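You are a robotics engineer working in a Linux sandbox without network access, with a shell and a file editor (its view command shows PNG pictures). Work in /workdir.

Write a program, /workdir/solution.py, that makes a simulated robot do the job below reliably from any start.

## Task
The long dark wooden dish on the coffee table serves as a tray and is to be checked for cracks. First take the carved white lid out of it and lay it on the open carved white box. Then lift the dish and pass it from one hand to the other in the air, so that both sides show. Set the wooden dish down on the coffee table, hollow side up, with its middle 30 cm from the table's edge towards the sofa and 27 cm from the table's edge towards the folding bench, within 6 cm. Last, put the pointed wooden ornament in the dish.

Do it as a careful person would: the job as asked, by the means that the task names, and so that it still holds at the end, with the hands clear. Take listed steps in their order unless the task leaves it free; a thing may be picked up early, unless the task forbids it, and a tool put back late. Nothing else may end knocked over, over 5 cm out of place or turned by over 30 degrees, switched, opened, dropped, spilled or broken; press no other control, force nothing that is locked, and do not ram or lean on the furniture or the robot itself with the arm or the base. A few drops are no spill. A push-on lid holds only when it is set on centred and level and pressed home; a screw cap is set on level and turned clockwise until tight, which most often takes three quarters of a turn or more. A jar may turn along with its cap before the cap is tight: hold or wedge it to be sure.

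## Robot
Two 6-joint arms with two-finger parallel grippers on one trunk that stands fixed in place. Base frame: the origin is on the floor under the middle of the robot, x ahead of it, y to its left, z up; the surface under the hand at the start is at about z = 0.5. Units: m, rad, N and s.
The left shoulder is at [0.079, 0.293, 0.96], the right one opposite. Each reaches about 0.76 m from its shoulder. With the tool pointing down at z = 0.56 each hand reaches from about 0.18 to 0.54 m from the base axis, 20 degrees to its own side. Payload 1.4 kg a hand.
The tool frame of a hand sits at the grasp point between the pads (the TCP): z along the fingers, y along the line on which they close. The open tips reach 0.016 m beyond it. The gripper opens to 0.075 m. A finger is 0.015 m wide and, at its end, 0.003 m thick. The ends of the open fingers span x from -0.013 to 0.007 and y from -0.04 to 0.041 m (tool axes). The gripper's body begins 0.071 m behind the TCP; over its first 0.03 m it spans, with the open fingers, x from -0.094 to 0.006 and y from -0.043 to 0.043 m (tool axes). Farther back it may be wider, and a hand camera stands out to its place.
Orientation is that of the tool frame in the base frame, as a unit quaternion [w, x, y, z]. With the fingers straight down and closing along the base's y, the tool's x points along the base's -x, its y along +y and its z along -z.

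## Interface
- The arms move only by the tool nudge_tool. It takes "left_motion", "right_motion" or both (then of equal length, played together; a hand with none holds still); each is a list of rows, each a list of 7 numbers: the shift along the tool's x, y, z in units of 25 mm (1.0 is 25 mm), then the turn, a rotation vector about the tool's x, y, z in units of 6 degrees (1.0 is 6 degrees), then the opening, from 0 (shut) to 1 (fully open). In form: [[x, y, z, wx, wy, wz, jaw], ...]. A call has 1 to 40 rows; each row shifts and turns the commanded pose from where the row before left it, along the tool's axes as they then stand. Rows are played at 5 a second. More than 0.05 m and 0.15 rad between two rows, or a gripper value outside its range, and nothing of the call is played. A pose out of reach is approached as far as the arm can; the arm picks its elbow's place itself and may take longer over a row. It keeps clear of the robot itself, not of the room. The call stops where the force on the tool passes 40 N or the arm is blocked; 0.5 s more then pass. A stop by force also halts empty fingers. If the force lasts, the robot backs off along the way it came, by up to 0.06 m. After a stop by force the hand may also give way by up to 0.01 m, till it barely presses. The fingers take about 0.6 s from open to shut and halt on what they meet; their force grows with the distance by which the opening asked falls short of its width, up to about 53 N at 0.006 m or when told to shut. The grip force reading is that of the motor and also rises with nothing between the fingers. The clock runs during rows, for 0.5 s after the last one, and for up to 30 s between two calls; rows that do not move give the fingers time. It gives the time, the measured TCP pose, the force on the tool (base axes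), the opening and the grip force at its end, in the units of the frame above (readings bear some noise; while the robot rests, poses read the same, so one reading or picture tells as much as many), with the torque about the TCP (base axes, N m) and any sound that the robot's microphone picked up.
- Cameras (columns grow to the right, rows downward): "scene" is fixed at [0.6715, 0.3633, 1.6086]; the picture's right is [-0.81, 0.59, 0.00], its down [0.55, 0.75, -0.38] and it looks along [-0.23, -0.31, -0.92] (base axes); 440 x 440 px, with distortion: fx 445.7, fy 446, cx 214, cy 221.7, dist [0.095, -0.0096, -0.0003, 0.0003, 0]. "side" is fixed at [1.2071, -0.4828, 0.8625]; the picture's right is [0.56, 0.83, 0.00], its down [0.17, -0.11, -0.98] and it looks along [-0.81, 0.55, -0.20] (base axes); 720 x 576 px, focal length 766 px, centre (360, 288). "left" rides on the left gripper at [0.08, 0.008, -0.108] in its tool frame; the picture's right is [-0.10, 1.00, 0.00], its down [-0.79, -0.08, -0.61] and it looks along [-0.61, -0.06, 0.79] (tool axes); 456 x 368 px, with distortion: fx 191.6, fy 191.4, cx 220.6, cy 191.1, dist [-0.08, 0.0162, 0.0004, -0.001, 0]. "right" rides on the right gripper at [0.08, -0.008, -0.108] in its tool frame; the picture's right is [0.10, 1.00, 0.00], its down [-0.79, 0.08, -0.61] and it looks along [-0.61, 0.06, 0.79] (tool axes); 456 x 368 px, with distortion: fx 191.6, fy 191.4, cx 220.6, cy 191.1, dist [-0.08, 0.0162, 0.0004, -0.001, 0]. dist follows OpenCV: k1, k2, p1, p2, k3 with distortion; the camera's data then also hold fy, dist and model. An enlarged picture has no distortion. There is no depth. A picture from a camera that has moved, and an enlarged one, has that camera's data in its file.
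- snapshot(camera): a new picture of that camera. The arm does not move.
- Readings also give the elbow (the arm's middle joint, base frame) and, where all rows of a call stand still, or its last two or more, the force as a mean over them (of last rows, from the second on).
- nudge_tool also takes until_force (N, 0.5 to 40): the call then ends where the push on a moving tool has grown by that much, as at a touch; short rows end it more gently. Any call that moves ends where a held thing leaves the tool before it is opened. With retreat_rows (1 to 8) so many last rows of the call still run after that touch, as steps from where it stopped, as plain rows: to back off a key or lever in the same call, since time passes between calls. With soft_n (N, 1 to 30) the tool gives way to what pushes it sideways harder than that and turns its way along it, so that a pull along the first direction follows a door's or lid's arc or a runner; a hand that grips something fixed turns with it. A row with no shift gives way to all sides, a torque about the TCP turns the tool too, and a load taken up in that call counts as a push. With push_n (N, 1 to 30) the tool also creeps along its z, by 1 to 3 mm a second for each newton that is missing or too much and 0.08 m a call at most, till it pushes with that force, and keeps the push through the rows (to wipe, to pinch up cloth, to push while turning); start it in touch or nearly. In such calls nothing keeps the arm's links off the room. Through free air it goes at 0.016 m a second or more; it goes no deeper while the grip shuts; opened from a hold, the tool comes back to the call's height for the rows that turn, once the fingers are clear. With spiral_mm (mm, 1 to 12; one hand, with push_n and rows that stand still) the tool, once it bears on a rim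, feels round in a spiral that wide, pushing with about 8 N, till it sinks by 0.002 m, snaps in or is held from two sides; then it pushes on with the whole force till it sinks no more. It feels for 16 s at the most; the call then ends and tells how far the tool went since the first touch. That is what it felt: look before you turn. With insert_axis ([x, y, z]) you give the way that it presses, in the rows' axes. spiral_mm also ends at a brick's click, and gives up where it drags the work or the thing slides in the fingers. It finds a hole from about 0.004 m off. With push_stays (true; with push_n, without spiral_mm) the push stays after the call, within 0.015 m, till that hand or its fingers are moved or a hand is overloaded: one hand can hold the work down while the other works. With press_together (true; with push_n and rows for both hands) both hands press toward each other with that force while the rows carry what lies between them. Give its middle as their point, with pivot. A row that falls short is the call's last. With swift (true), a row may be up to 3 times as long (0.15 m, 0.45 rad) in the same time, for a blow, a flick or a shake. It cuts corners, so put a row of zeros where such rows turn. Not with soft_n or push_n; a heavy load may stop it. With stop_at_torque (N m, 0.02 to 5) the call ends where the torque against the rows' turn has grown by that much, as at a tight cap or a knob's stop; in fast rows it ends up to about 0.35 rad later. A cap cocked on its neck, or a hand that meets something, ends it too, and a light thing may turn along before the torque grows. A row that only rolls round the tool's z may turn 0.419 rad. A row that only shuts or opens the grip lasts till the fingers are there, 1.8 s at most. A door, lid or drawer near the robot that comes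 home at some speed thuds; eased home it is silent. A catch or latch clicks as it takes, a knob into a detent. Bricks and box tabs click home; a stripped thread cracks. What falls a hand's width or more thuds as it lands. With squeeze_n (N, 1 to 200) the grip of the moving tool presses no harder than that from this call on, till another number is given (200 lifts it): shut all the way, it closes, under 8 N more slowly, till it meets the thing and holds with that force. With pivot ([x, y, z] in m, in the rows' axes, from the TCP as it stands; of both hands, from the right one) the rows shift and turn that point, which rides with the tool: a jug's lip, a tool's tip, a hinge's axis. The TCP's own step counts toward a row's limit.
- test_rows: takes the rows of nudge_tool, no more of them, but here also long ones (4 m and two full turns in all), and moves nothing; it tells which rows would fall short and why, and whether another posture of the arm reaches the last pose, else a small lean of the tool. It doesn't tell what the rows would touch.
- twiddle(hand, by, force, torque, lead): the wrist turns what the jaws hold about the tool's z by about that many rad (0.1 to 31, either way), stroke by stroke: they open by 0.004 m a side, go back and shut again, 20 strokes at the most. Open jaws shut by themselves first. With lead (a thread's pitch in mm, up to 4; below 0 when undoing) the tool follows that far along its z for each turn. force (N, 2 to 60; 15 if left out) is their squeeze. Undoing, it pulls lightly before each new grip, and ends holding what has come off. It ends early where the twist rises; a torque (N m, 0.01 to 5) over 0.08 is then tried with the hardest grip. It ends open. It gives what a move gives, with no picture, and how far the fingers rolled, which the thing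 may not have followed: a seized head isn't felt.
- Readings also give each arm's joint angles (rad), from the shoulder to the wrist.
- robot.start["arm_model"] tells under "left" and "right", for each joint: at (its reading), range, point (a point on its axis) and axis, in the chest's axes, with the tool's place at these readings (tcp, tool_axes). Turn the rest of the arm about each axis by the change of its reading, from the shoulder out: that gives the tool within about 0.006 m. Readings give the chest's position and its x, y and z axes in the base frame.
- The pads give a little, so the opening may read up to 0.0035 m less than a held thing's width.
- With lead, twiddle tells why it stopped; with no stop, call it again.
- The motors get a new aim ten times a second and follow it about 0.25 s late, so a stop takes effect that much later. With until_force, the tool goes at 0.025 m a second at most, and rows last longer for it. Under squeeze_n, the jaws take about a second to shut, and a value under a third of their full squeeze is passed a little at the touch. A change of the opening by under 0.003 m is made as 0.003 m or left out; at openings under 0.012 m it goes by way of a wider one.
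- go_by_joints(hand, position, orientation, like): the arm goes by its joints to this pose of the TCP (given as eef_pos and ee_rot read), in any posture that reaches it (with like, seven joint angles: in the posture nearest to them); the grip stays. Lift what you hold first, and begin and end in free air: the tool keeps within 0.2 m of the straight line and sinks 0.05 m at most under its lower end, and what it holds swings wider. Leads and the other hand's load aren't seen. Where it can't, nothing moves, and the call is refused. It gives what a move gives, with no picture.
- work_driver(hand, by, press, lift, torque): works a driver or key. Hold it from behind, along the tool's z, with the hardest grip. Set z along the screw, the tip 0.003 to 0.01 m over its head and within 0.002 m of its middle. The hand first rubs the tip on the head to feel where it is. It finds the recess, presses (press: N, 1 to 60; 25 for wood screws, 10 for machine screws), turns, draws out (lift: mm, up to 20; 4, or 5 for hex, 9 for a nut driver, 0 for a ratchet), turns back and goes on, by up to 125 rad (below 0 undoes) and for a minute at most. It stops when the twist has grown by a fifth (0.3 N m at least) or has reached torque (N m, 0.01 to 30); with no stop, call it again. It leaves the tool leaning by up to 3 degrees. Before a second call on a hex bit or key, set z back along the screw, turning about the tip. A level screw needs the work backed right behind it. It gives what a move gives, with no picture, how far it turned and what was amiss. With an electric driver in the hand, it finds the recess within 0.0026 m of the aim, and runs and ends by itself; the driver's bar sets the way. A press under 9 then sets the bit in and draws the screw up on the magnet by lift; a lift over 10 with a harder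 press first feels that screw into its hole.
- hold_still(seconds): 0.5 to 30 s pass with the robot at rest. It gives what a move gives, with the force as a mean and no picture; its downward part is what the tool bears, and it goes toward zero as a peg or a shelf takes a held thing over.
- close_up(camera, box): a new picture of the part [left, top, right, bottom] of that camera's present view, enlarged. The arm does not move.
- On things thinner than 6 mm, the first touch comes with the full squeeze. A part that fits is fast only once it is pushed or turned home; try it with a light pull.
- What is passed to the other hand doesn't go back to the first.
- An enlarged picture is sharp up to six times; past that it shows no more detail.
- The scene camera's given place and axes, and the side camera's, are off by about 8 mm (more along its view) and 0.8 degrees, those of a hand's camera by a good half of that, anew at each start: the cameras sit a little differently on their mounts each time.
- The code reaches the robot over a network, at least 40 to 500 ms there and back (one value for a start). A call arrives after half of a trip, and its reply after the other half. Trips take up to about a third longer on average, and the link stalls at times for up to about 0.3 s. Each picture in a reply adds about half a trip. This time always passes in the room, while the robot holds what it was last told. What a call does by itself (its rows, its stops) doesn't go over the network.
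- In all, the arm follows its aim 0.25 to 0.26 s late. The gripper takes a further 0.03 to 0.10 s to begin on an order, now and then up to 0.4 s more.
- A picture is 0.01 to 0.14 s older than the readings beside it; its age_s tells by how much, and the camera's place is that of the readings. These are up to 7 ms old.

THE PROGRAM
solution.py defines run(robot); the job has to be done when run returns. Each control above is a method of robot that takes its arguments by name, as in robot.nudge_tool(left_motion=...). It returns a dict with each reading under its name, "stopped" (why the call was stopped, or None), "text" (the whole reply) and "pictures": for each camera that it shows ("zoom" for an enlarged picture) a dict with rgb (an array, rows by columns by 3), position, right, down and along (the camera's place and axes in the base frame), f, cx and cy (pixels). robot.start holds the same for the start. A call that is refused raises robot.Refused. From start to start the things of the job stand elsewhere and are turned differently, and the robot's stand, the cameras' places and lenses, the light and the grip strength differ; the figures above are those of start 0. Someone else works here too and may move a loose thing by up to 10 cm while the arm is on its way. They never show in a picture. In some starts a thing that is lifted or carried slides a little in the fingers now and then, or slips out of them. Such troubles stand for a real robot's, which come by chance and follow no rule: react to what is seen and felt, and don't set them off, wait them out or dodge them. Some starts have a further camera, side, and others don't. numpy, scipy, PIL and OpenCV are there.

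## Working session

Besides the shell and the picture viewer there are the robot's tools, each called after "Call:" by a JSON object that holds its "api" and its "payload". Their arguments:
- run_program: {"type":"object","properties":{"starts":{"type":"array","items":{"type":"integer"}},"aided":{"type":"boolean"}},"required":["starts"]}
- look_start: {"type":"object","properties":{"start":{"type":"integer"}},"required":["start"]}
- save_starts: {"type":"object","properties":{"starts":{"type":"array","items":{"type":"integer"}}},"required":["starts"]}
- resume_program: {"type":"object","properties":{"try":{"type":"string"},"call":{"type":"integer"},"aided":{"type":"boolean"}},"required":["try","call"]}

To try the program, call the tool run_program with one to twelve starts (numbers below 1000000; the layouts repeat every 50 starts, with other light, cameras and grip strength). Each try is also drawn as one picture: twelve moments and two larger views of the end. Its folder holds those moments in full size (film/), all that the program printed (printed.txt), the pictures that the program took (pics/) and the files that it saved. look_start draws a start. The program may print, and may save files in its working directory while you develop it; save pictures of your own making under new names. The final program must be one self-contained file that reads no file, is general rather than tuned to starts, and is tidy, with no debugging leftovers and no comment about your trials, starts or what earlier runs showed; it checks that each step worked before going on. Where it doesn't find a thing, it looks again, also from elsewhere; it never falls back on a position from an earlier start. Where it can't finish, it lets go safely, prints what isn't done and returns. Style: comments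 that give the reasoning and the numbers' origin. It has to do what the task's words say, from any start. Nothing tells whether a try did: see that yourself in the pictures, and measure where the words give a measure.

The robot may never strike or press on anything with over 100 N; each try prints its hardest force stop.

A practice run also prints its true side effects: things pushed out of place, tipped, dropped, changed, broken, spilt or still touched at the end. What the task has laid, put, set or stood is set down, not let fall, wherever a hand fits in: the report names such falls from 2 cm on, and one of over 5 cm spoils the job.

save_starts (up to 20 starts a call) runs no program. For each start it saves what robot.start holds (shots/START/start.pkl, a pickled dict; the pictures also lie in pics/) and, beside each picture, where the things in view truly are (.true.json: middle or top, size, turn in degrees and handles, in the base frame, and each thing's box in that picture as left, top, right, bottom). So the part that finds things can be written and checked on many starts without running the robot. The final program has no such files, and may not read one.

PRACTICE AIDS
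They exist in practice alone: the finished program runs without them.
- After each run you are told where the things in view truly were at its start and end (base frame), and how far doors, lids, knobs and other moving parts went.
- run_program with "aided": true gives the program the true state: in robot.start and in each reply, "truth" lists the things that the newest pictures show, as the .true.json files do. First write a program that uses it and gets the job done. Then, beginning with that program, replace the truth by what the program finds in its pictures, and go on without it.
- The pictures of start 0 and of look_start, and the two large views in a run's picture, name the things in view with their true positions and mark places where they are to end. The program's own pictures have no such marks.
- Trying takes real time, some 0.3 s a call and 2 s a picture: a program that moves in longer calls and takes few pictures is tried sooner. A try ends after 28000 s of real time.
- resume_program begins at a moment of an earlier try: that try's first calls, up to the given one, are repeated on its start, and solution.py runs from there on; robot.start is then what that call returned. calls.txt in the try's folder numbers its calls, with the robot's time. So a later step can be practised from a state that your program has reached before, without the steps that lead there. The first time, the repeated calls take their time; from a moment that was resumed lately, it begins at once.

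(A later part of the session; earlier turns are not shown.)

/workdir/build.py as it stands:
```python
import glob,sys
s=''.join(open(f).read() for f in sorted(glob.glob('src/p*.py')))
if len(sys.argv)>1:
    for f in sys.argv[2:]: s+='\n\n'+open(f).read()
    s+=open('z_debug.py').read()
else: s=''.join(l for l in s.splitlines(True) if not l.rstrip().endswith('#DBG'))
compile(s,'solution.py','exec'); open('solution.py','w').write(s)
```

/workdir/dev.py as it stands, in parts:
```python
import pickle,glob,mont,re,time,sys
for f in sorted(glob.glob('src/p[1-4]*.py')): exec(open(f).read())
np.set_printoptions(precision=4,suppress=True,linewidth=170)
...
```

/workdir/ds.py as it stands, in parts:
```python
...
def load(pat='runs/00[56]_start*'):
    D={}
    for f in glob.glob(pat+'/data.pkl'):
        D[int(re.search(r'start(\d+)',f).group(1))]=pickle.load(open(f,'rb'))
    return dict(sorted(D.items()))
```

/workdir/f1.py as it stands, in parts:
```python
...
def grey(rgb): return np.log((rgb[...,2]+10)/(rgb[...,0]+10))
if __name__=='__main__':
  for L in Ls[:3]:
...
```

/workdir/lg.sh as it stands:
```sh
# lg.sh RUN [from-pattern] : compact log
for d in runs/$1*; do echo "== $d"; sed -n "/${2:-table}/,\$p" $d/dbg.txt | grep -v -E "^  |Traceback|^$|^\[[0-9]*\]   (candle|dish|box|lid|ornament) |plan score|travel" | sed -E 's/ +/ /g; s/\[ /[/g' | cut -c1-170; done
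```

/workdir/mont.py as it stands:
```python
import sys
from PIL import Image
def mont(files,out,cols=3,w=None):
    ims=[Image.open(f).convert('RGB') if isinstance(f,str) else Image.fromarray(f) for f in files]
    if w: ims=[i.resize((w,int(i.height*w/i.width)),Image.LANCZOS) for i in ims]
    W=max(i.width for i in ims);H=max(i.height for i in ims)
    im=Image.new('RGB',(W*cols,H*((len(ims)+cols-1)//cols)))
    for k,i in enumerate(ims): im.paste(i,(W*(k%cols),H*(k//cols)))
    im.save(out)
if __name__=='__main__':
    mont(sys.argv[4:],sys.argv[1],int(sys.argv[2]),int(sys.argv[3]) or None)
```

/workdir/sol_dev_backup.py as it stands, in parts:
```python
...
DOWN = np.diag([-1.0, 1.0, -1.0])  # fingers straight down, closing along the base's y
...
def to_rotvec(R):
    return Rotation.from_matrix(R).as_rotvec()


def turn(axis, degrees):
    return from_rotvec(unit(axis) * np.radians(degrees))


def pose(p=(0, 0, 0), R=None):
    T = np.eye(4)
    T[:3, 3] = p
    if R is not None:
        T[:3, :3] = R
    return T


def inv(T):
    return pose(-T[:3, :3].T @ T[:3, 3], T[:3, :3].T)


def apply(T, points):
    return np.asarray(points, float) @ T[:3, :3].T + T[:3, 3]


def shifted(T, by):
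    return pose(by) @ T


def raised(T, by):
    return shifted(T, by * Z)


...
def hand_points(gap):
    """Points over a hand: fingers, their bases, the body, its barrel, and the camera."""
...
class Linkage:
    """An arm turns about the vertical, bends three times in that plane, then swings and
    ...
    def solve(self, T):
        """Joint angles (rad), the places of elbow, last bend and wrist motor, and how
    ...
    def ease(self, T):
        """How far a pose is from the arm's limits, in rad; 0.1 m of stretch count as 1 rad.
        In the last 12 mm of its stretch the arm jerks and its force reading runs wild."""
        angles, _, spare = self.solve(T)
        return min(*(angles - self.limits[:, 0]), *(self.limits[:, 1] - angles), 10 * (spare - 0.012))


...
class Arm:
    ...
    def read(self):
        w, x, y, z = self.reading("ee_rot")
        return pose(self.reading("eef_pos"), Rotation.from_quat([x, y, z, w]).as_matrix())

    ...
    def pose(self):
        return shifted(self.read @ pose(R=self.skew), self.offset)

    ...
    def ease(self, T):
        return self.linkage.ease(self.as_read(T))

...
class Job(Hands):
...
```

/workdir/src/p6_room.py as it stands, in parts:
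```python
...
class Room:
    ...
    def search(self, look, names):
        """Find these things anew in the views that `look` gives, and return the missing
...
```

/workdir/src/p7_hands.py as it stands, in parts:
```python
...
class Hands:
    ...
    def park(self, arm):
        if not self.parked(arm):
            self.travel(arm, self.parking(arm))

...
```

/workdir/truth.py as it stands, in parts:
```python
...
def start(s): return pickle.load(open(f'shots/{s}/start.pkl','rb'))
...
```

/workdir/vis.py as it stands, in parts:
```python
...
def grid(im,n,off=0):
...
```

Call:
{"api": "run_program", "payload": {"starts": [2,5,6,7,8,9,11,12,25,27]}}

```text
start 2: the program ran to its end; ended at 209 s after 132 calls; force stops 0; side effects: none; picture: runs/024_start2/film.png
truly, at the start (base frame, m): carved lid middle [0.495, -0.125, 0.535], turned -90.0 degrees; carved box middle [0.395, 0.101, 0.541], turned -79.0 degrees; wooden dish middle [0.495, -0.125, 0.546], turned -120.0 degrees; coffee table top [0.42, 0.38, 0.5], turned -90.0 degrees; wooden ornament middle [0.565, 0.184, 0.571], turned -172.0 degrees; glass lid middle [0.364, -0.03, 0.628], turned -90.0 degrees; jar candle middle [0.364, -0.03, 0.562], turned 148.0 degrees; glass coaster middle [0.397, 0.101, 0.526], turned -80.0 degrees; glass coaster middle [0.397, 0.102, 0.521], turned -81.0 degrees; glass coaster middle [0.397, 0.101, 0.516], turned -80.0 degrees; glass coaster middle [0.397, 0.102, 0.511], turned -82.0 degrees; coaster stand middle [0.397, 0.102, 0.523], turned -81.0 degrees
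truly, at the end (base frame, m): carved lid middle [0.4, 0.103, 0.559], turned -79.0 degrees; carved box middle [0.396, 0.1, 0.541], turned -79.0 degrees; wooden dish middle [0.452, 0.38, 0.546], turned -134.0 degrees; coffee table top [0.42, 0.38, 0.5], turned -90.0 degrees; wooden ornament middle [0.453, 0.381, 0.6], turned 133.0 degrees
Done.

start 5: the program ran to its end; ended at 199 s after 127 calls; force stops 0; side effects: none; picture: runs/024_start5/film.png
truly, at the start (base frame, m): carved lid middle [0.495, -0.175, 0.535], turned -90.0 degrees; carved box middle [0.395, 0.051, 0.541], turned -79.0 degrees; wooden dish middle [0.495, -0.175, 0.546], turned -120.0 degrees; coffee table top [0.42, 0.33, 0.5], turned -90.0 degrees; wooden ornament middle [0.527, 0.122, 0.571], turned -23.0 degrees; glass lid middle [0.364, -0.08, 0.628], turned -90.0 degrees; glass coaster middle [0.397, 0.051, 0.526], turned -80.0 degrees; glass coaster middle [0.397, 0.052, 0.521], turned -81.0 degrees; glass coaster middle [0.397, 0.051, 0.516], turned -80.0 degrees; glass coaster middle [0.397, 0.052, 0.511], turned -82.0 degrees; coaster stand middle [0.397, 0.052, 0.523], turned -81.0 degrees; jar candle middle [0.364, -0.08, 0.562], turned 148.0 degrees
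truly, at the end (base frame, m): carved lid middle [0.397, 0.052, 0.557], turned -79.0 degrees; carved box middle [0.395, 0.051, 0.541], turned -79.0 degrees; wooden dish middle [0.431, 0.32, 0.546], turned -143.0 degrees; coffee table top [0.42, 0.33, 0.5], turned -90.0 degrees; wooden ornament middle [0.434, 0.319, 0.6], turned -53.0 degrees
Done.

start 6: the program ran to its end; ended at 200 s after 127 calls; force stops 0; side effects: none; picture: runs/024_start6/film.png
truly, at the start (base frame, m): carved lid middle [0.495, -0.175, 0.535], turned -90.0 degrees; carved box middle [0.395, 0.051, 0.541], turned -79.0 degrees; wooden dish middle [0.495, -0.175, 0.546], turned -120.0 degrees; coffee table top [0.42, 0.33, 0.5], turned -90.0 degrees; wooden ornament middle [0.569, 0.128, 0.571], turned 79.0 degrees; glass lid middle [0.364, -0.08, 0.628], turned -90.0 degrees; jar candle middle [0.364, -0.08, 0.562], turned 148.0 degrees; glass coaster middle [0.397, 0.051, 0.526], turned -80.0 degrees; glass coaster middle [0.397, 0.052, 0.521], turned -81.0 degrees; glass coaster middle [0.397, 0.051, 0.516], turned -80.0 degrees; glass coaster middle [0.397, 0.052, 0.511], turned -82.0 degrees; coaster stand middle [0.397, 0.052, 0.523], turned -81.0 degrees
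truly, at the end (base frame, m): carved lid middle [0.398, 0.053, 0.558], turned -79.0 degrees; carved box middle [0.395, 0.051, 0.541], turned -79.0 degrees; wooden dish middle [0.432, 0.324, 0.546], turned -131.0 degrees; coffee table top [0.42, 0.33, 0.5], turned -90.0 degrees; wooden ornament middle [0.434, 0.327, 0.6], turned 140.0 degrees
Done.

start 7: the program ran to its end; ended at 379 s after 220 calls; force stops 0; side effects: none; picture: runs/024_start7/film.png
truly, at the start (base frame, m): carved lid middle [0.495, -0.175, 0.535], turned -90.0 degrees; carved box middle [0.395, 0.051, 0.541], turned -79.0 degrees; wooden dish middle [0.495, -0.175, 0.546], turned -120.0 degrees; coffee table top [0.42, 0.33, 0.5], turned -90.0 degrees; wooden ornament middle [0.606, 0.092, 0.571], turned 34.0 degrees; glass lid middle [0.364, -0.08, 0.628], turned -90.0 degrees; jar candle middle [0.364, -0.08, 0.562], turned 148.0 degrees; glass coaster middle [0.397, 0.051, 0.526], turned -80.0 degrees; glass coaster middle [0.397, 0.052, 0.521], turned -81.0 degrees; glass coaster middle [0.397, 0.051, 0.516], turned -80.0 degrees; glass coaster middle [0.397, 0.052, 0.511], turned -82.0 degrees; coaster stand middle [0.397, 0.052, 0.523], turned -81.0 degrees
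truly, at the end (base frame, m): carved lid middle [0.398, 0.052, 0.558], turned -79.0 degrees; carved box middle [0.396, 0.051, 0.541], turned -79.0 degrees; wooden dish middle [0.434, 0.325, 0.546], turned -132.0 degrees; coffee table top [0.42, 0.33, 0.5], turned -90.0 degrees; wooden ornament middle [0.433, 0.321, 0.6], turned 169.0 degrees
Setback: the ornament is not seen where it was
Setback: the ornament is not seen where it was
Setback: the ornament is not seen where it was
Setback: the ornament is not seen where it was
Setback: the ornament is not seen where it was
Setback: the ornament is not seen where it was
Setback: the ornament is not seen where it was
Setback: the ornament is not seen where it was
Setback: the ornament is not seen where it was
Done.

start 8: the program ran to its end; ended at 209 s after 137 calls; force stops 0; side effects: none; picture: runs/024_start8/film.png
truly, at the start (base frame, m): carved lid middle [0.545, -0.125, 0.535], turned -90.0 degrees; carved box middle [0.445, 0.101, 0.541], turned -79.0 degrees; wooden dish middle [0.545, -0.125, 0.546], turned -120.0 degrees; coffee table top [0.47, 0.38, 0.5], turned -90.0 degrees; wooden ornament middle [0.615, 0.276, 0.571], turned 36.0 degrees; glass lid middle [0.414, -0.03, 0.628], turned -90.0 degrees; jar candle middle [0.414, -0.03, 0.562], turned 148.0 degrees; glass coaster middle [0.447, 0.101, 0.526], turned -80.0 degrees; glass coaster middle [0.447, 0.102, 0.521], turned -81.0 degrees; glass coaster middle [0.447, 0.101, 0.516], turned -80.0 degrees; glass coaster middle [0.447, 0.102, 0.511], turned -82.0 degrees; coaster stand middle [0.447, 0.102, 0.523], turned -81.0 degrees
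truly, at the end (base frame, m): carved lid middle [0.448, 0.102, 0.558], turned -79.0 degrees; carved box middle [0.445, 0.101, 0.541], turned -79.0 degrees; wooden dish middle [0.489, 0.375, 0.546], turned -131.0 degrees; coffee table top [0.47, 0.38, 0.5], turned -90.0 degrees; wooden ornament middle [0.49, 0.379, 0.599], turned -41.0 degrees
Done.

start 9: the program ran to its end; ended at 234 s after 135 calls; force stops 0; side effects: none; picture: runs/024_start9/film.png
truly, at the start (base frame, m): carved lid middle [0.495, -0.175, 0.535], turned -90.0 degrees; carved box middle [0.395, 0.051, 0.541], turned -79.0 degrees; wooden dish middle [0.495, -0.175, 0.546], turned -120.0 degrees; coffee table top [0.42, 0.33, 0.5], turned -90.0 degrees; wooden ornament middle [0.5, 0.174, 0.571], turned 19.0 degrees; glass lid middle [0.364, -0.08, 0.628], turned -90.0 degrees; glass coaster middle [0.397, 0.051, 0.526], turned -80.0 degrees; glass coaster middle [0.397, 0.052, 0.521], turned -81.0 degrees; jar candle middle [0.364, -0.08, 0.562], turned 148.0 degrees; glass coaster middle [0.397, 0.051, 0.516], turned -80.0 degrees; glass coaster middle [0.397, 0.052, 0.511], turned -82.0 degrees; coaster stand middle [0.397, 0.052, 0.523], turned -81.0 degrees
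truly, at the end (base frame, m): carved lid middle [0.4, 0.056, 0.559], turned -79.0 degrees; carved box middle [0.395, 0.052, 0.541], turned -78.0 degrees; wooden dish middle [0.446, 0.33, 0.546], turned -141.0 degrees; coffee table top [0.42, 0.33, 0.5], turned -90.0 degrees; wooden ornament middle [0.449, 0.329, 0.6], turned -50.0 degrees
Done.

start 11: the program ran to its end; ended at 210 s after 129 calls; force stops 0; side effects: none; picture: runs/024_start11/film.png
truly, at the start (base frame, m): carved lid middle [0.495, -0.225, 0.535], turned -90.0 degrees; carved box middle [0.395, 0.001, 0.541], turned -79.0 degrees; wooden dish middle [0.495, -0.225, 0.546], turned -120.0 degrees; coffee table top [0.42, 0.28, 0.5], turned -90.0 degrees; wooden ornament middle [0.606, 0.027, 0.571], turned -4.0 degrees; glass lid middle [0.364, -0.13, 0.628], turned -90.0 degrees; glass coaster middle [0.397, 0.001, 0.526], turned -80.0 degrees; glass coaster middle [0.397, 0.002, 0.521], turned -81.0 degrees; glass coaster middle [0.397, 0.001, 0.516], turned -80.0 degrees; glass coaster middle [0.397, 0.002, 0.511], turned -82.0 degrees; coaster stand middle [0.397, 0.002, 0.523], turned -81.0 degrees; jar candle middle [0.364, -0.13, 0.562], turned 148.0 degrees
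truly, at the end (base frame, m): carved lid middle [0.395, 0.003, 0.556], turned -79.0 degrees; carved box middle [0.395, 0.001, 0.541], turned -79.0 degrees; wooden dish middle [0.439, 0.289, 0.546], turned -37.0 degrees; coffee table top [0.42, 0.28, 0.5], turned -90.0 degrees; wooden ornament middle [0.442, 0.287, 0.6], turned 51.0 degrees
Done.

start 12: the program ran to its end; ended at 209 s after 129 calls; force stops 0; side effects: none; picture: runs/024_start12/film.png
truly, at the start (base frame, m): carved lid middle [0.495, -0.225, 0.535], turned -90.0 degrees; carved box middle [0.395, 0.001, 0.541], turned -79.0 degrees; wooden dish middle [0.495, -0.225, 0.546], turned -120.0 degrees; coffee table top [0.42, 0.28, 0.5], turned -90.0 degrees; wooden ornament middle [0.594, 0.103, 0.571], turned 146.0 degrees; glass lid middle [0.364, -0.13, 0.628], turned -90.0 degrees; jar candle middle [0.364, -0.13, 0.562], turned 148.0 degrees; glass coaster middle [0.397, 0.001, 0.526], turned -80.0 degrees; glass coaster middle [0.397, 0.002, 0.521], turned -81.0 degrees; glass coaster middle [0.397, 0.001, 0.516], turned -80.0 degrees; glass coaster middle [0.397, 0.002, 0.511], turned -82.0 degrees; coaster stand middle [0.397, 0.002, 0.523], turned -81.0 degrees
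truly, at the end (base frame, m): carved lid middle [0.401, 0.003, 0.559], turned -79.0 degrees; carved box middle [0.395, 0.001, 0.541], turned -79.0 degrees; wooden dish middle [0.447, 0.274, 0.546], turned -160.0 degrees; coffee table top [0.42, 0.28, 0.5], turned -90.0 degrees; wooden ornament middle [0.447, 0.277, 0.6], turned 110.0 degrees
Done.

start 25: the program ran to its end; ended at 548 s after 271 calls; force stops 0; side effects: none; picture: runs/024_start25/film.png
truly, at the start (base frame, m): carved lid middle [0.545, -0.225, 0.535], turned -90.0 degrees; carved box middle [0.445, 0.001, 0.541], turned -79.0 degrees; wooden dish middle [0.545, -0.225, 0.546], turned -120.0 degrees; coffee table top [0.47, 0.28, 0.5], turned -90.0 degrees; wooden ornament middle [0.678, 0.071, 0.571], turned 82.0 degrees; glass coaster middle [0.447, 0.001, 0.526], turned -80.0 degrees; glass lid middle [0.414, -0.13, 0.628], turned -90.0 degrees; glass coaster middle [0.447, 0.002, 0.521], turned -81.0 degrees; glass coaster middle [0.447, 0.001, 0.516], turned -80.0 degrees; glass coaster middle [0.447, 0.002, 0.511], turned -82.0 degrees; coaster stand middle [0.447, 0.002, 0.523], turned -81.0 degrees; jar candle middle [0.414, -0.13, 0.562], turned 148.0 degrees
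truly, at the end (base frame, m): carved lid middle [0.449, 0.005, 0.559], turned -79.0 degrees; carved box middle [0.446, -0.001, 0.541], turned -79.0 degrees; wooden dish middle [0.484, 0.292, 0.546], turned -40.0 degrees; coffee table top [0.47, 0.28, 0.5], turned -90.0 degrees; wooden ornament middle [0.678, 0.071, 0.571], turned 82.0 degrees; glass lid middle [0.414, -0.13, 0.628], turned -90.0 degrees; jar candle middle [0.414, -0.13, 0.562], turned 148.0 degrees; glass coaster middle [0.447, 0.001, 0.526], turned -80.0 degrees; glass coaster middle [0.447, 0.002, 0.521], turned -81.0 degrees; glass coaster middle [0.447, 0.001, 0.516], turned -80.0 degrees; glass coaster middle [0.447, 0.002, 0.511], turned -82.0 degrees; coaster stand middle [0.447, 0.002, 0.523], turned -81.0 degrees
Setback: something holds the left hand back
Setback: the ornament is not seen where it was
Setback: the ornament is not seen where it was
Setback: the ornament is not seen where it was
Setback: something holds the left hand back
Setback: not found: ornament
Setback: the ornament is not seen where it was
Setback: the ornament is not seen where it was
Setback: the ornament is not seen where it was
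Setback: not found: ornament
Setback: something holds the left hand back
Setback: the ornament is not seen where it was
Not done: the ornament is not in the dish

start 27: the program ran to its end; ended at 1094 s after 661 calls; force stops 0; side effects: none; picture: runs/024_start27/film.png
truly, at the start (base frame, m): carved lid middle [0.495, -0.125, 0.535], turned -90.0 degrees; carved box middle [0.395, 0.101, 0.541], turned -79.0 degrees; wooden dish middle [0.495, -0.125, 0.546], turned -120.0 degrees; coffee table top [0.42, 0.38, 0.5], turned -90.0 degrees; wooden ornament middle [0.553, 0.205, 0.571], turned -108.0 degrees; glass lid middle [0.364, -0.03, 0.628], turned -90.0 degrees; jar candle middle [0.364, -0.03, 0.562], turned 148.0 degrees; glass coaster middle [0.397, 0.101, 0.526], turned -80.0 degrees; glass coaster middle [0.397, 0.102, 0.521], turned -81.0 degrees; glass coaster middle [0.397, 0.101, 0.516], turned -80.0 degrees; glass coaster middle [0.397, 0.102, 0.511], turned -82.0 degrees; coaster stand middle [0.397, 0.102, 0.523], turned -81.0 degrees
truly, at the end (base frame, m): carved lid middle [0.399, 0.108, 0.559], turned -79.0 degrees; carved box middle [0.396, 0.1, 0.541], turned -79.0 degrees; wooden dish middle [0.448, 0.379, 0.546], turned -117.0 degrees; coffee table top [0.42, 0.38, 0.5], turned -90.0 degrees; wooden ornament middle [0.446, 0.379, 0.6], turned 154.0 degrees
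Setback: the left hand missed the dish
Setback: the left hand missed the dish
Setback: the left hand missed the dish
Setback: the left hand missed the dish
Setback: the left hand missed the dish
Setback: the left hand missed the dish
Setback: the left hand missed the dish
Setback: the left hand missed the dish
Setback: the left hand missed the dish
Done.
```

```bash
cd /workdir; bash lg.sh 024_start27 "STEP pass" | head -n 48 | cut -c1-150
```

```text
== runs/024_start27
[44] STEP pass_dish
[44] dish plan [-190.2 5. 67.2 85.9 85.9 56.8] meet [460. -120. 690. 70.] second [5. 46.1] place [459.1 392.6] 160 8
[47] right sees dish [-1.2 -0.7 0.7] [-2.5 -9. -8.7] 0.78 124
[47] offset [14.8 8. 5.7] skew [-0.7 -0.2 1.3]
[49] right sees dish [-0. 0.6 0. ] [-2.2 -2.7 1.9] 0.57 119
[49] offset [16. 10.8 2.6] skew [-1. -0.4 0.8]
[52] gap 0.0099 55.9
[54] right holds [-0.3 -1.6 3.2 -0.2 -3.8 6.1] 0.84 124 0.0097
[58] right holds [0.6 -7.9 -3.9 -0.5 -0.1 1.9] 0.76 122 0.0088
[63] left sees dish [5.6 -1.1 -3.2] [13.7 -9.3 17.8] 0.70 79
[63] offset [-1.2 16.3 -20.9] skew [-0.9 1.5 -6.3]
[65] left sees dish [0.3 0.3 0.2] [-0.2 0.1 0.5] 0.76 85
[65] offset [-1.5 17.2 -22.4] skew [-1.3 1.3 -6.5]
[68] gap 0.0 41.7
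[69] SETBACK the left hand missed the dish
[77] right holds [1.7 -3.4 0.6 -1.1 0.8 1. ] 0.86 122 0.0088
[79] lower 0.6178 0.0 [-1.3, 1.2, 1.6]
[80] lower 0.6118 0.0 [-2.0, 1.0, -0.3]
[81] lower 0.606 0.0 [-1.1, -0.1, 0.5]
[82] lower 0.6 0.0 [-1.1, 1.4, 1.4]
[83] lower 0.5943 0.0 [-1.0, 1.6, -0.6]
[84] lower 0.5901 0.0 [-1.4, 1.6, -0.4]
[85] lower 0.5827 0.0 [-1.5, 2.6, 2.7]
[86] lower 0.5759 0.0 [-0.3, -0.6, -2.6]
[87] lower 0.5723 0.0004 [-1.5, 0.6, 0.4]
[88] lower 0.5641 0.0 [-2.0, 1.5, 0.7]
[89] lower 0.5582 0.0 [-1.3, 0.2, -0.1]
[90] lower 0.5544 0.0002 [-0.9, -0.7, -1.2]
[91] lower 0.5534 0.0032 [-2.2, 0.5, 2.1]
[92] lower 0.5526 0.0064 [-1.3, 2.7, 4.8]
[93] lower 0.5515 0.0093 [-0.7, -0.1, 2.9]
[103] room candle [379. -17. 500.] 9 | box [406. 110. 529.] 12 | ornament [562. 215. 498.] -107 | lid [411. 117. 555.] 12 | dish [497. -91. 500.] 64 |
[103] STEP pass_dish
[103] dish plan [-190.2 5. 67.2 85.9 85.9 56.8] meet [460. -120. 690. 70.] second [5. 46.1] place [459.1 392.6] 160 8
[106] right sees dish [-1. -0.5 0.9] [-2.6 -6.7 -8.6] 0.80 124
[106] offset [13.5 6.6 5.7] skew [-0.7 -0.5 1.2]
[108] right sees dish [0.1 0.4 -0.1] [-1.9 -1.2 1.6] 0.63 122
[108] offset [15. 7.8 3.8] skew [-0.8 -0.6 0.7]
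[111] gap 0.0097 56.4
[113] right holds [-0.7 -1.9 3.2 -0. -1.8 5.8] 0.83 122 0.0095
[116] right holds [-8. -7.7 -11.4 -3.3 2.7 0.9] 0.70 122 0.0095
[122] left sees dish [4.9 -3.1 -1.1] [15.7 1.6 9. ] 0.80 84
[122] offset [3.7 8.9 -7.1] skew [0.9 -0.7 -5.8]
[124] left sees dish [0.3 0. 0. ] [-0.3 1.9 0.6] 0.79 83
[124] offset [4. 7.8 -8. ] skew [0.8 -0.9 -6. ]
[127] gap 0.0 38.8
[128] SETBACK the left hand missed the dish
```

```bash
cd /workdir && for d in runs/024_start* runs/018_start*; do echo -n "$d: "; grep -E "gap " $d/dbg.txt | sed -E 's/\[[0-9]*\] gap //' | tr '\n' '|' | cut -c1-200; echo; done; ls runs/024_start27/*.jpg | head -22 | xargs -n1 basename | tr '\n' ' '; python mont.py v/a.png 3 440 runs/024_start27/d058_helddish.jpg runs/024_start27/d063_dish.jpg runs/024_start27/d065_dish.jpg runs/024_start27/d116_helddish.jpg runs/024_start27/d122_dish.jpg runs/024_start27/d124_dish.jpg; ls -la v/a.png
```

```text
runs/024_start11: 0.0672 54.9|0.0088 55.3|0.0085 55.1|0.0296 55.6|

runs/024_start12: 0.067 58.4|0.0092 59.1|0.0086 59.3|0.0297 58.8|

runs/024_start2: 0.0672 59.7|0.0103 60.1|0.0087 59.8|0.0297 59.9|

runs/024_start25: 0.0673 51.9|0.0084 51.5|0.0091 52.1|

runs/024_start27: 0.0671 56.1|0.0099 55.9|0.0 41.7|0.0097 56.4|0.0 38.8|0.0092 55.9|0.0 43.3|0.0092 55.7|0.0 43.2|0.0092 55.9|0.0 43.2|0.0076 56.3|0.0 37.6|0.007 56.4|0.0 42.9|0.007 56.3|0.0 43.1|0.007 55.8|0.0 29.5|0.

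runs/024_start5: 0.0672 53.7|0.0095 54.0|0.0088 54.4|0.0297 53.7|

runs/024_start6: 0.0671 59.1|0.0103 58.7|0.0086 59.4|0.0636 59.1|

runs/024_start7: 0.0672 56.6|0.0091 57.9|0.0084 56.9|0.0626 56.9|

runs/024_start8: 0.0674 51.8|0.0094 51.6|0.0088 52.1|0.0296 51.9|

runs/024_start9: 0.067 59.0|0.0075 58.8|0.0088 59.2|0.0296 58.9|

runs/018_start0: 0.0672 53.0|0.0073 52.7|0.0092 53.0|0.0297 53.1|

runs/018_start1: 0.0672 58.6|0.0099 59.3|0.0087 59.2|0.0296 59.2|

runs/018_start20: 0.0673 55.8|0.0097 55.6|0.0087 56.3|0.0296 56.2|

runs/018_start3: 0.0 28.2|

runs/018_start36: 0.0671 60.7|0.0093 59.2|0.0066 60.3|0.0633 60.1|

runs/018_start4: 0.0683 57.1|0.009 57.0|0.0072 57.4|0.0296 57.1|

d002_fingers.jpg d004_fingers.jpg d010_findornament.jpg d014_lid.jpg d016_lid.jpg d023_heldlid.jpg d027_box.jpg d029_heldlid.jpg d044_findornament.jpg d047_dish.jpg d049_dish.jpg d054_helddish.jpg d058_helddish.jpg d063_dish.jpg d065_dish.jpg d077_helddish.jpg d103_findornament.jpg d106_dish.jpg d108_dish.jpg d113_helddish.jpg d116_helddish.jpg d122_dish.jpg -rw-r--r-- 1 agent agent 1494968 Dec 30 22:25 v/a.png
```

View /workdir/v/a.png

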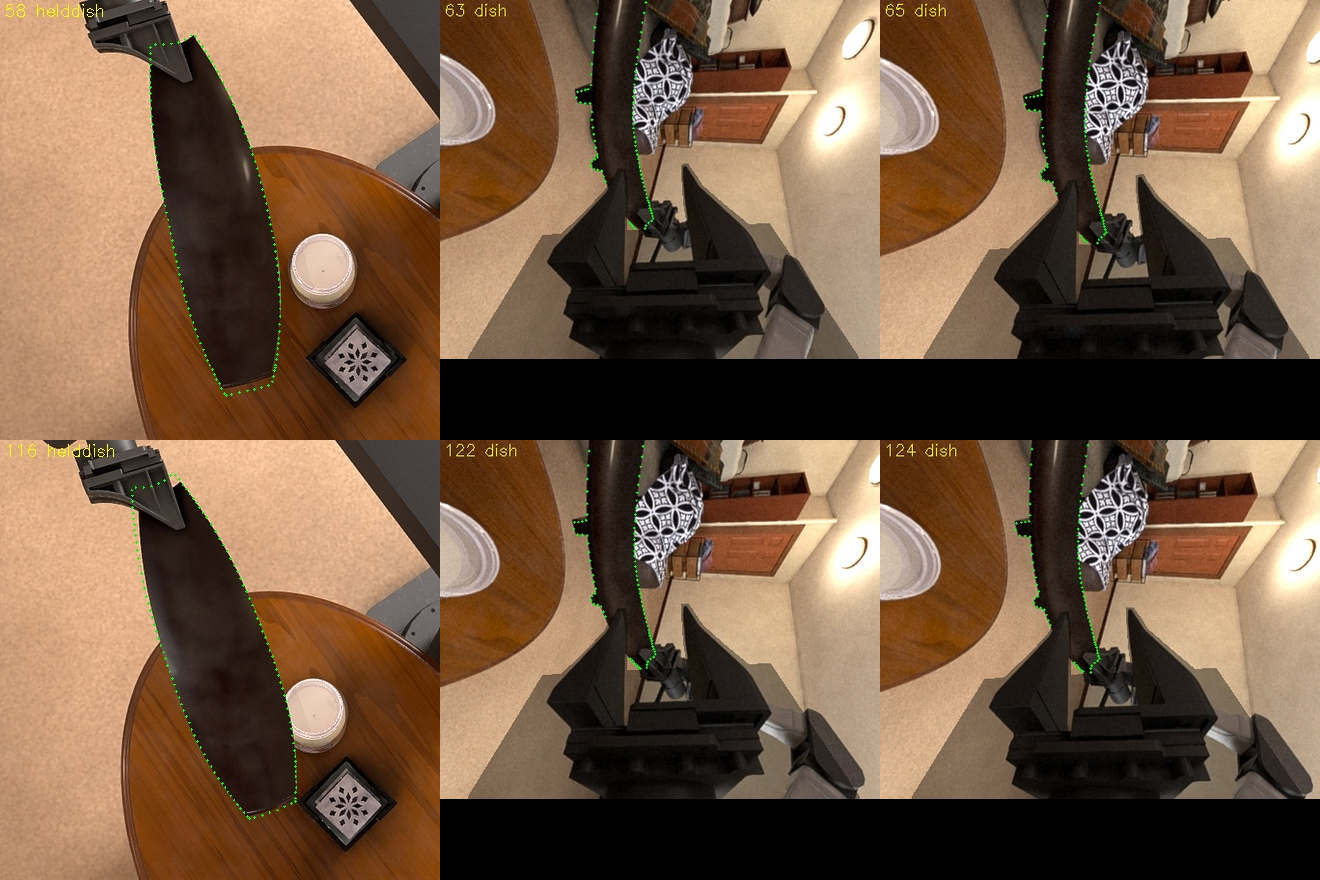

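```bash
cd /workdir && sed -n '62,70p' runs/024_start27/calls.txt; cat > solution.py <<'E'
def run(robot):
    robot.snapshot(camera="left")
    robot.close_up(camera="scene",box=[70,130,250,310])
    try: robot.snapshot(camera="side")
    except Exception as e: print(e)
    robot.snapshot(camera="right")
    for g in (0.3,0.15,0):
        r=robot.nudge_tool(left_motion=[[0,0,0,0,0,0,g]])
        print(r["left_finger_gap"],r["left_grip_force"],r["left_eef_pos"],r["right_eef_pos"])
        robot.snapshot(camera="left")
    robot.close_up(camera="scene",box=[70,130,250,310])
E
```

```text
62 100.9 s nudge_tool
63 101.0 s close_up
64 102.0 s nudge_tool
65 102.1 s close_up
66 103.8 s nudge_tool
67 105.2 s nudge_tool
68 106.3 s nudge_tool
69 107.5 s nudge_tool
70 108.3 s nudge_tool
```

Call:
{"api": "resume_program", "payload": {"try": "024_start27", "call": 67}}

```text
start 27: the program ran to its end; ended at 109 s after 11 calls; force stops 0; side effects: long dish is still touched; picture: runs/025_start27/film.png
truly, at the start (base frame, m): carved lid middle [0.495, -0.125, 0.535], turned -90.0 degrees; carved box middle [0.395, 0.101, 0.541], turned -79.0 degrees; wooden dish middle [0.495, -0.125, 0.546], turned -120.0 degrees; coffee table top [0.42, 0.38, 0.5], turned -90.0 degrees; wooden ornament middle [0.553, 0.205, 0.571], turned -108.0 degrees; glass lid middle [0.364, -0.03, 0.628], turned -90.0 degrees; jar candle middle [0.364, -0.03, 0.562], turned 148.0 degrees; glass coaster middle [0.397, 0.101, 0.526], turned -80.0 degrees; glass coaster middle [0.397, 0.102, 0.521], turned -81.0 degrees; glass coaster middle [0.397, 0.101, 0.516], turned -80.0 degrees; glass coaster middle [0.397, 0.102, 0.511], turned -82.0 degrees; coaster stand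 middle [0.397, 0.102, 0.523], turned -81.0 degrees
truly, at the end (base frame, m): carved lid middle [0.399, 0.108, 0.559], turned -79.0 degrees; carved box middle [0.396, 0.1, 0.541], turned -79.0 degrees; wooden dish middle [0.442, -0.13, 0.766], turned -109.0 degrees; coffee table top [0.42, 0.38, 0.5], turned -90.0 degrees; wooden ornament middle [0.553, 0.205, 0.571], turned -108.0 degrees; glass lid middle [0.364, -0.03, 0.628], turned -90.0 degrees; jar candle middle [0.364, -0.03, 0.562], turned 148.0 degrees; glass coaster middle [0.397, 0.101, 0.526], turned -80.0 degrees; glass coaster middle [0.397, 0.102, 0.521], turned -81.0 degrees; glass coaster middle [0.397, 0.101, 0.516], turned -80.0 degrees; glass coaster middle [0.397, 0.102, 0.511], turned -82.0 degrees; coaster stand middle [0.397, 0.102, 0.523], turned -81.0 degrees
0.023 0.1 [0.3309, -0.0795, 0.8429] [0.373, -0.3053, 0.7632]
0.011 0.0 [0.3312, -0.0793, 0.8429] [0.373, -0.3053, 0.7633]
0.0 43.1 [0.331, -0.0794, 0.8429] [0.373, -0.3052, 0.7633]
```

```bash
cd /workdir && python - <<'E'
import pickle,numpy as np
L=pickle.load(open('runs/024_start27/rec.pkl','rb'))
for n in range(59,69):
    name,k,r=L[n]
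    if name=='nudge_tool': print(n,{a:len(b) for a,b in k.items()},r['time'],r['left_eef_pos'],r['left_joint angles'],r['left_elbow'],r['left_wrist_force'],[l for l in r['text'].splitlines() if ':' not in l[:22] or 'row' in l][:3])
print(L[0]['arm_model']['left']['range'])
E
ls runs/025_start27/pics | grep png | tail -n 9 | tr '\n' ' '; python mont.py v/a.png 3 440 $(ls runs/025_start27/pics/*.png | tail -n 8 | head -n 4)  $(ls runs/025_start27/pics/*.png | tail -n 2); ls -la v/a.png
```

```text
59 {'right_motion': 2} 90.0 [0.1977, 0.5482, 0.8846] [-1.063, 0.597, 0.0, 1.548, 1.342, 1.569, -0.019] [0.1421, 0.447, 1.1779] [-1.5, -0.8, 0.8] ["right joints allow a turn about the tool's z of: [2.793, -1.396]"]
60 {'left_motion': 1} 91.0 [0.1982, 0.5479, 0.8846] [-1.059, 0.597, 0.0, 1.548, 1.342, 1.571, -0.017] [0.1421, 0.447, 1.1779] [-0.9, -1.1, -0.3] ["left joints allow a turn about the tool's z of: [2.094, -2.094]"]
61 {'left_motion': 37} 99.3 [0.3314, -0.0759, 0.9088] [1.285, 0.538, 0.0, 2.182, -0.7, 2.45, -1.196] [0.104, 0.1511, 1.1868] [0.3, -1.6, 2.2] ["left joints allow a turn about the tool's z of: [0.698, -3.316]"]
62 {'left_motion': 6} 100.9 [0.3305, -0.0777, 0.8432] [1.288, 0.766, 0.0, 2.166, -0.904, 2.454, -1.196] [0.1169, 0.1051, 1.1499] [-0.8, 3.5, 2.4] ["left hand out of reach, approached as far as the arm can: row 5 (row 5: the arm would meet the robot's body; short by 0.015 m and 0.0 rad)", "left joints allow a turn about the tool's z of: [0.0, -3.316]"]
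64 {'left_motion': 7} 102.0 [0.3305, -0.0777, 0.8432] [1.288, 0.766, 0.0, 2.166, -0.904, 2.454, -1.196] [0.1169, 0.1051, 1.1499] [-0.6, 1.7, 3.0] ["left hand out of reach, approached as far as the arm can: row 1 (row 1: the arm would meet the robot's body; short by 0.007 m and 0.017 rad)", "left joints allow a turn about the tool's z of: [0.0, -3.316]"]
66 {'left_motion': 22} 103.8 [0.3305, -0.0778, 0.8432] [1.288, 0.768, 0.0, 2.166, -0.904, 2.454, -1.196] [0.1169, 0.1051, 1.1499] [-0.5, 1.7, 2.4] ["left hand out of reach, approached as far as the arm can: row 4 (row 4: the arm would meet the robot's body; short by 0.004 m and 0.0 rad)", "left joints allow a turn about the tool's z of: [0.0, -3.316]"]
67 {'left_motion': 30} 105.2 [0.3305, -0.0778, 0.8432] [1.288, 0.768, 0.0, 2.166, -0.904, 2.454, -1.196] [0.1169, 0.1051, 1.1499] [-0.7, 3.3, 2.9] ["left hand out of reach, approached as far as the arm can: row 4 (row 4: the arm would meet the robot's body; short by 0.003 m and 0.0 rad)", "left joints allow a turn about the tool's z of: [0.0, -3.316]"]
68 {'left_motion': 1} 106.3 [0.3308, -0.0793, 0.8432] [1.29, 0.771, 0.0, 2.155, -0.901, 2.459, -1.192] [0.1172, 0.1039, 1.1492] [0.2, 2.1, 2.0] ["left joints allow a turn about the tool's z of: [0.0, -3.316]"]
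[[-2.58309, 3.01942], [-1.53589, 2.05949], [0.0, 0.0], [0.03491, 3.05433], [-1.53589, 1.53589], [0.03491, 3.10669], [-2.05949, 2.05949]]
084_left.png 085_zoom.png 086_side.png 087_right.png 089_left.png 091_left.png 093_left.png 094_zoom.png -rw-r--r-- 1 agent agent 1398732 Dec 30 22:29 v/a.png
```

```bash
cd /workdir; cat > x2.py <<'E'
def run(robot):
    job=Job(robot); rng=np.random.default_rng(1); out=[]
    for arm in job.arms: job.park(arm)
    for arm,side in ((job.left,1),(job.right,-1)):
        n=0
        while n<(150 if side>0 else 40):
            az=rng.uniform(-80,80); tilt=rng.uniform(0,100); roll=rng.uniform(-180,180)
            R=turn(Z,az)@turn(Y,-tilt)@DOWN@turn(Z,roll)
            G=pose((rng.uniform(.15,.36),side*rng.uniform(-.2,.25),rng.uniform(.55,.9)),R)
            if arm.ease(G)<.05: continue
            w=apply(G,arm.linkage.wrist)
            if np.hypot(w[0],w[1])>.22: continue
            P=raised(shifted(G,(.2,0,0)),0)
            if arm.ease(P)<.05: continue
            way=arm.way(arm.pose,P,np.linspace(0,1,15),False)+arm.way(P,G,np.linspace(0,1,26)[1:],True)
            if min(arm.ease(T) for T in way)<.03: continue
            rows=[]
            for A,B in zip(way,way[1:]):
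                c=inv(A)@B; rows.append([*(c[:3,3]/.025).tolist(),*(np.degrees(to_rotvec(c[:3,:3]))/6).tolist(),.67])
            r=robot.test_rows(**{arm.name+'_motion':rows}); n+=1
            out.append((arm.name,way,r['text']))
    pickle.dump((robot.start['arm_model'],robot.start['chest position'],out),open('tr.pkl','wb'))
E
python build.py dev x2.py
```

```text
(no output)
```

Call:
{"api": "run_program", "payload": {"starts": [27], "aided": true}}

```text
start 27: the program ran to its end; ended at 25 s after 192 calls; force stops 0; side effects: none; picture: runs/026_start27/film.png
truly, at the start (base frame, m): carved lid middle [0.495, -0.125, 0.535], turned -90.0 degrees; carved box middle [0.395, 0.101, 0.541], turned -79.0 degrees; wooden dish middle [0.495, -0.125, 0.546], turned -120.0 degrees; coffee table top [0.42, 0.38, 0.5], turned -90.0 degrees; wooden ornament middle [0.553, 0.205, 0.571], turned -108.0 degrees; glass lid middle [0.364, -0.03, 0.628], turned -90.0 degrees; jar candle middle [0.364, -0.03, 0.562], turned 148.0 degrees; glass coaster middle [0.397, 0.101, 0.526], turned -80.0 degrees; glass coaster middle [0.397, 0.102, 0.521], turned -81.0 degrees; glass coaster middle [0.397, 0.101, 0.516], turned -80.0 degrees; glass coaster middle [0.397, 0.102, 0.511], turned -82.0 degrees; coaster stand middle [0.397, 0.102, 0.523], turned -81.0 degrees
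truly, at the end (base frame, m): carved lid middle [0.495, -0.125, 0.535], turned -90.0 degrees; carved box middle [0.395, 0.101, 0.541], turned -79.0 degrees; wooden dish middle [0.495, -0.125, 0.546], turned -120.0 degrees; coffee table top [0.42, 0.38, 0.5], turned -90.0 degrees; wooden ornament middle [0.553, 0.205, 0.571], turned -108.0 degrees
```

```bash
cd /workdir && cat > t15.py <<'E'
import pickle,glob,re
for f in sorted(glob.glob('src/p[1-4]*.py')): exec(open(f).read())
np.set_printoptions(precision=3,suppress=True,linewidth=170)
M,C,out=pickle.load(open('runs/026_start27/tr.pkl','rb'))
LK={n:Linkage(M[n],np.array(C)) for n in ('left','right')}
if __name__=='__main__':
    for o in out[:4]: print(o[2][:400].replace('\n',' / ')); print()
E
python t15.py
```

```text
every row is in reach

left hand would fall short: row 38, 39 (row 38: the arm would meet the robot's body; short by 0.004 m and 0.0 rad; no clear posture reaches the last pose from here; it does with the tool turned by [0.07, 0.244, 0.052] rad about the base axes)

left hand would fall short: row 37, 38, 39 (row 37: the arm would meet the robot's body; short by 0.009 m and 0.0 rad; no clear posture reaches the last pose from here; it does with the tool turned by [-0.017, 0.14, -0.227] rad about the base axes)

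every row is in reach
```

```bash
cd /workdir && cat > t16.py <<'E'
exec(open('t15.py').read().split("if __name__")[0])
import collections
free=[];hit=[];why=collections.Counter()
for n,way,text in out:
    m=re.search(r"\(row (\d+): ([^;]*);",text)
    k=int(m.group(1)) if m else 99
    why[m.group(2) if m else 'ok']+=1
    def pts(T):
        a,pl,_=LK[n].solve(T); w=apply(T,LK[n].wrist)
        s=np.array([1,1 if n=='left' else -1,1])
        return np.array([*pl,w,apply(T,(-.044,0,-.15)),apply(T,(.084,0,-.115)),T[:3,3]])*s
    for T in way[10:min(k,40)]: free.append(pts(T))
    if m and 'body' in m.group(2): hit.append(pts(way[k]))
print(why); free=np.array(free); hit=np.array(hit); pickle.dump((free,hit),open('v/trunk.pkl','wb'))
import matplotlib; matplotlib.use('Agg')
import matplotlib.pyplot as P
f,ax=P.subplots(2,3,figsize=(15,9))
for j,(i,name) in enumerate(((1,'knuckle'),(3,'wrist'),(2,'motor'))):
    ax[0,j].plot(free[:,i,1],free[:,i,0],'g.',ms=2); ax[0,j].plot(hit[:,i,1],hit[:,i,0],'r.'); ax[0,j].set_title(name+' y,x'); ax[0,j].axis([-.3,.3,-.05,.3]); ax[0,j].grid()
    s=np.abs(free[:,i,1])<.15
    ax[1,j].plot(free[s,i,0],free[s,i,2],'g.',ms=2); ax[1,j].plot(hit[:,i,0],hit[:,i,2],'r.'); ax[1,j].axis([-.05,.3,.5,1.2]); ax[1,j].grid()
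P.tight_layout(); P.savefig('v/a.png',dpi=75)
E
python t16.py
```

```text
Counter({"the arm would meet the robot's body": 157, 'ok': 33})Traceback (most recent call last):
  File "/workdir/t16.py", line 15, in <module>
    import matplotlib; matplotlib.use('Agg')
    ^^^^^^^^^^^^^^^^^
ModuleNotFoundError: No module named 'matplotlib'
```

```bash
cd /workdir && cat > t17.py <<'E'
import pickle,numpy as np,cv2
free,hit=pickle.load(open('v/trunk.pkl','rb'))
def plot(a,b,box,title):
    im=np.full((330,440,3),255,np.uint8)
    f=lambda p:(int((p[0]-box[0])/(box[1]-box[0])*440),int(330-(p[1]-box[2])/(box[3]-box[2])*330))
    for v in np.arange(-1,2,.1):
        cv2.line(im,f((v,-2)),f((v,2)),(200,200,200)); cv2.line(im,f((-2,v)),f((2,v)),(200,200,200))
        cv2.putText(im,f'{v:.1f}',(f((v,0))[0],325),0,.35,(0,0,0)); cv2.putText(im,f'{v:.1f}',(0,f((0,v))[1]),0,.35,(0,0,0))
    for p in a: cv2.circle(im,f(p),1,(0,170,0),-1)
    for p in b: cv2.circle(im,f(p),2,(0,0,255),-1)
    cv2.putText(im,title,(30,14),0,.5,(0,0,0)); return im
rows=[[],[]]
for i,name in ((1,'knuckle'),(3,'wrist'),(0,'elbow')):
    rows[0].append(plot(free[:,i][:,[1,0]],hit[:,i][:,[1,0]],(-.3,.4,-.1,.42),name+' y,x'))
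    s=np.abs(free[:,i,1])<.15
    rows[1].append(plot(free[s,i][:,[0,2]],hit[:,i][:,[0,2]],(-.1,.5,.55,1.25),name+' x,z'))
cv2.imwrite('v/a.png',np.vstack([np.hstack(r) for r in rows]))
E
python t17.py; ls -la v/a.png
```

```text
-rw-r--r-- 1 agent agent 162813 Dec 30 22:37 v/a.png
```

View /workdir/v/a.png

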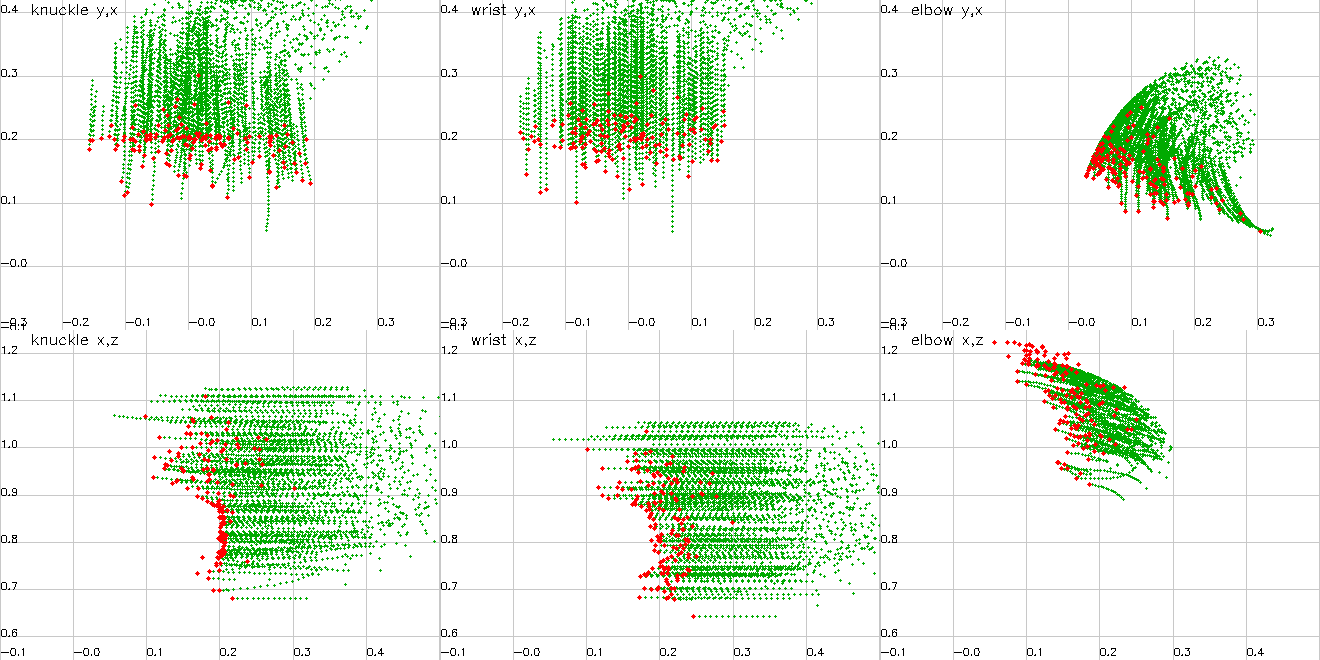

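```bash
cd /workdir && cat > t18.py <<'E'
exec(open('t15.py').read().split("if __name__")[0])
rows=[]
for n,way,text in out:
    m=re.search(r"\(row (\d+): ([^;]*);",text)
    if not m: continue
    T=way[int(m.group(1))]; a,pl,_=LK[n].solve(T); h=apply(T,hand_points(.05)); s=np.array([1,1 if n=='left' else -1,1])
    cam=apply(T,(.084,0,-.115))
    fore=np.linspace(pl[0],pl[1],20)
    if pl[1,0]>.213: rows.append(np.r_[pl[1]*s,(pl[2]*s)[0],h[:,0].min(),cam*s,np.linalg.norm(fore-cam,axis=1).min(),a[3:],int(m.group(1))])
rows=np.array(rows); print('knuckle xyz, motor x, hand minx, cam xyz, cam-forearm, j4 j5 j6,row'); print(rows[np.argsort(rows[:,0])].round(2))
E
python t18.py
```

```text
knuckle xyz, motor x, hand minx, cam xyz, cam-forearm, j4 j5 j6,row
[[ 0.21 -0.04  0.84  0.23  0.08  0.09 -0.06  0.71  0.18  0.15  1.61  1.27 38.  ]
 [ 0.21 -0.02  0.9   0.2   0.15  0.22  0.12  0.94  0.11  1.07  2.54 -0.41 33.  ]
 [ 0.22 -0.02  0.68  0.26  0.21  0.37 -0.03  0.61  0.17 -1.    1.72 -1.41 28.  ]
 [ 0.22  0.07  0.92  0.26  0.15  0.18 -0.06  0.82  0.17 -1.17  1.45  0.96 22.  ]
 [ 0.22 -0.    0.86  0.24  0.08  0.1  -0.03  0.73  0.18  0.1   1.62  1.28 37.  ]
 [ 0.22 -0.09  0.9   0.23  0.14  0.16  0.03  0.78  0.18  0.55  1.66  0.07 36.  ]
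 [ 0.22  0.15  0.96  0.26  0.15  0.3   0.26  0.84  0.18  0.1   1.63 -1.47 31.  ]
 [ 0.22 -0.05  1.02  0.25  0.15  0.17  0.01  0.85  0.19  0.4   2.07  0.42 34.  ]
 [ 0.22 -0.12  0.97  0.24  0.14  0.17 -0.01  0.83  0.18  0.77  2.06  0.29 30.  ]
 [ 0.22 -0.03  0.97  0.22  0.13  0.15  0.13  0.94  0.15  1.16  2.18  0.17 32.  ]
 [ 0.22 -0.01  1.01  0.24  0.09  0.11  0.06  0.88  0.18  0.64  1.68  0.62 35.  ]
 [ 0.22  0.03  1.    0.25  0.16  0.33  0.1   0.88  0.18  0.49  1.61 -1.55 38.  ]
 [ 0.24 -0.02  0.97  0.27  0.16  0.19 -0.11  0.8   0.2   0.21  2.07  1.64 29.  ]
 [ 0.24 -0.03  0.76  0.22  0.15  0.17  0.14  0.78  0.16  1.13  2.66  0.36 39.  ]
 [ 0.25 -0.04  1.    0.28  0.16  0.18 -0.08  0.81  0.2   0.42  2.11  1.25 25.  ]
 [ 0.25 -0.02  1.02  0.25  0.15  0.18  0.02  0.83  0.21  1.21  2.43  1.82 34.  ]
 [ 0.25 -0.08  0.97  0.28  0.15  0.18 -0.02  0.82  0.19  0.58  1.92  0.49 29.  ]
 [ 0.25  0.09  1.    0.3   0.16  0.18  0.06  0.82  0.19  0.14  1.95  0.95 28.  ]
 [ 0.26  0.01  0.92  0.24  0.12  0.15  0.1   0.77  0.21  1.13  2.45  1.73 37.  ]
 [ 0.26  0.06  0.96  0.3   0.16  0.18 -0.02  0.82  0.18 -0.08  1.64  1.21 30.  ]
 [ 0.26 -0.02  1.02  0.3   0.16  0.18 -0.07  0.85  0.19  0.44  1.9   1.24 25.  ]
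 [ 0.3   0.02  0.91  0.33  0.16  0.17  0.04  0.79  0.18  0.43  1.65  0.73 27.  ]]
```

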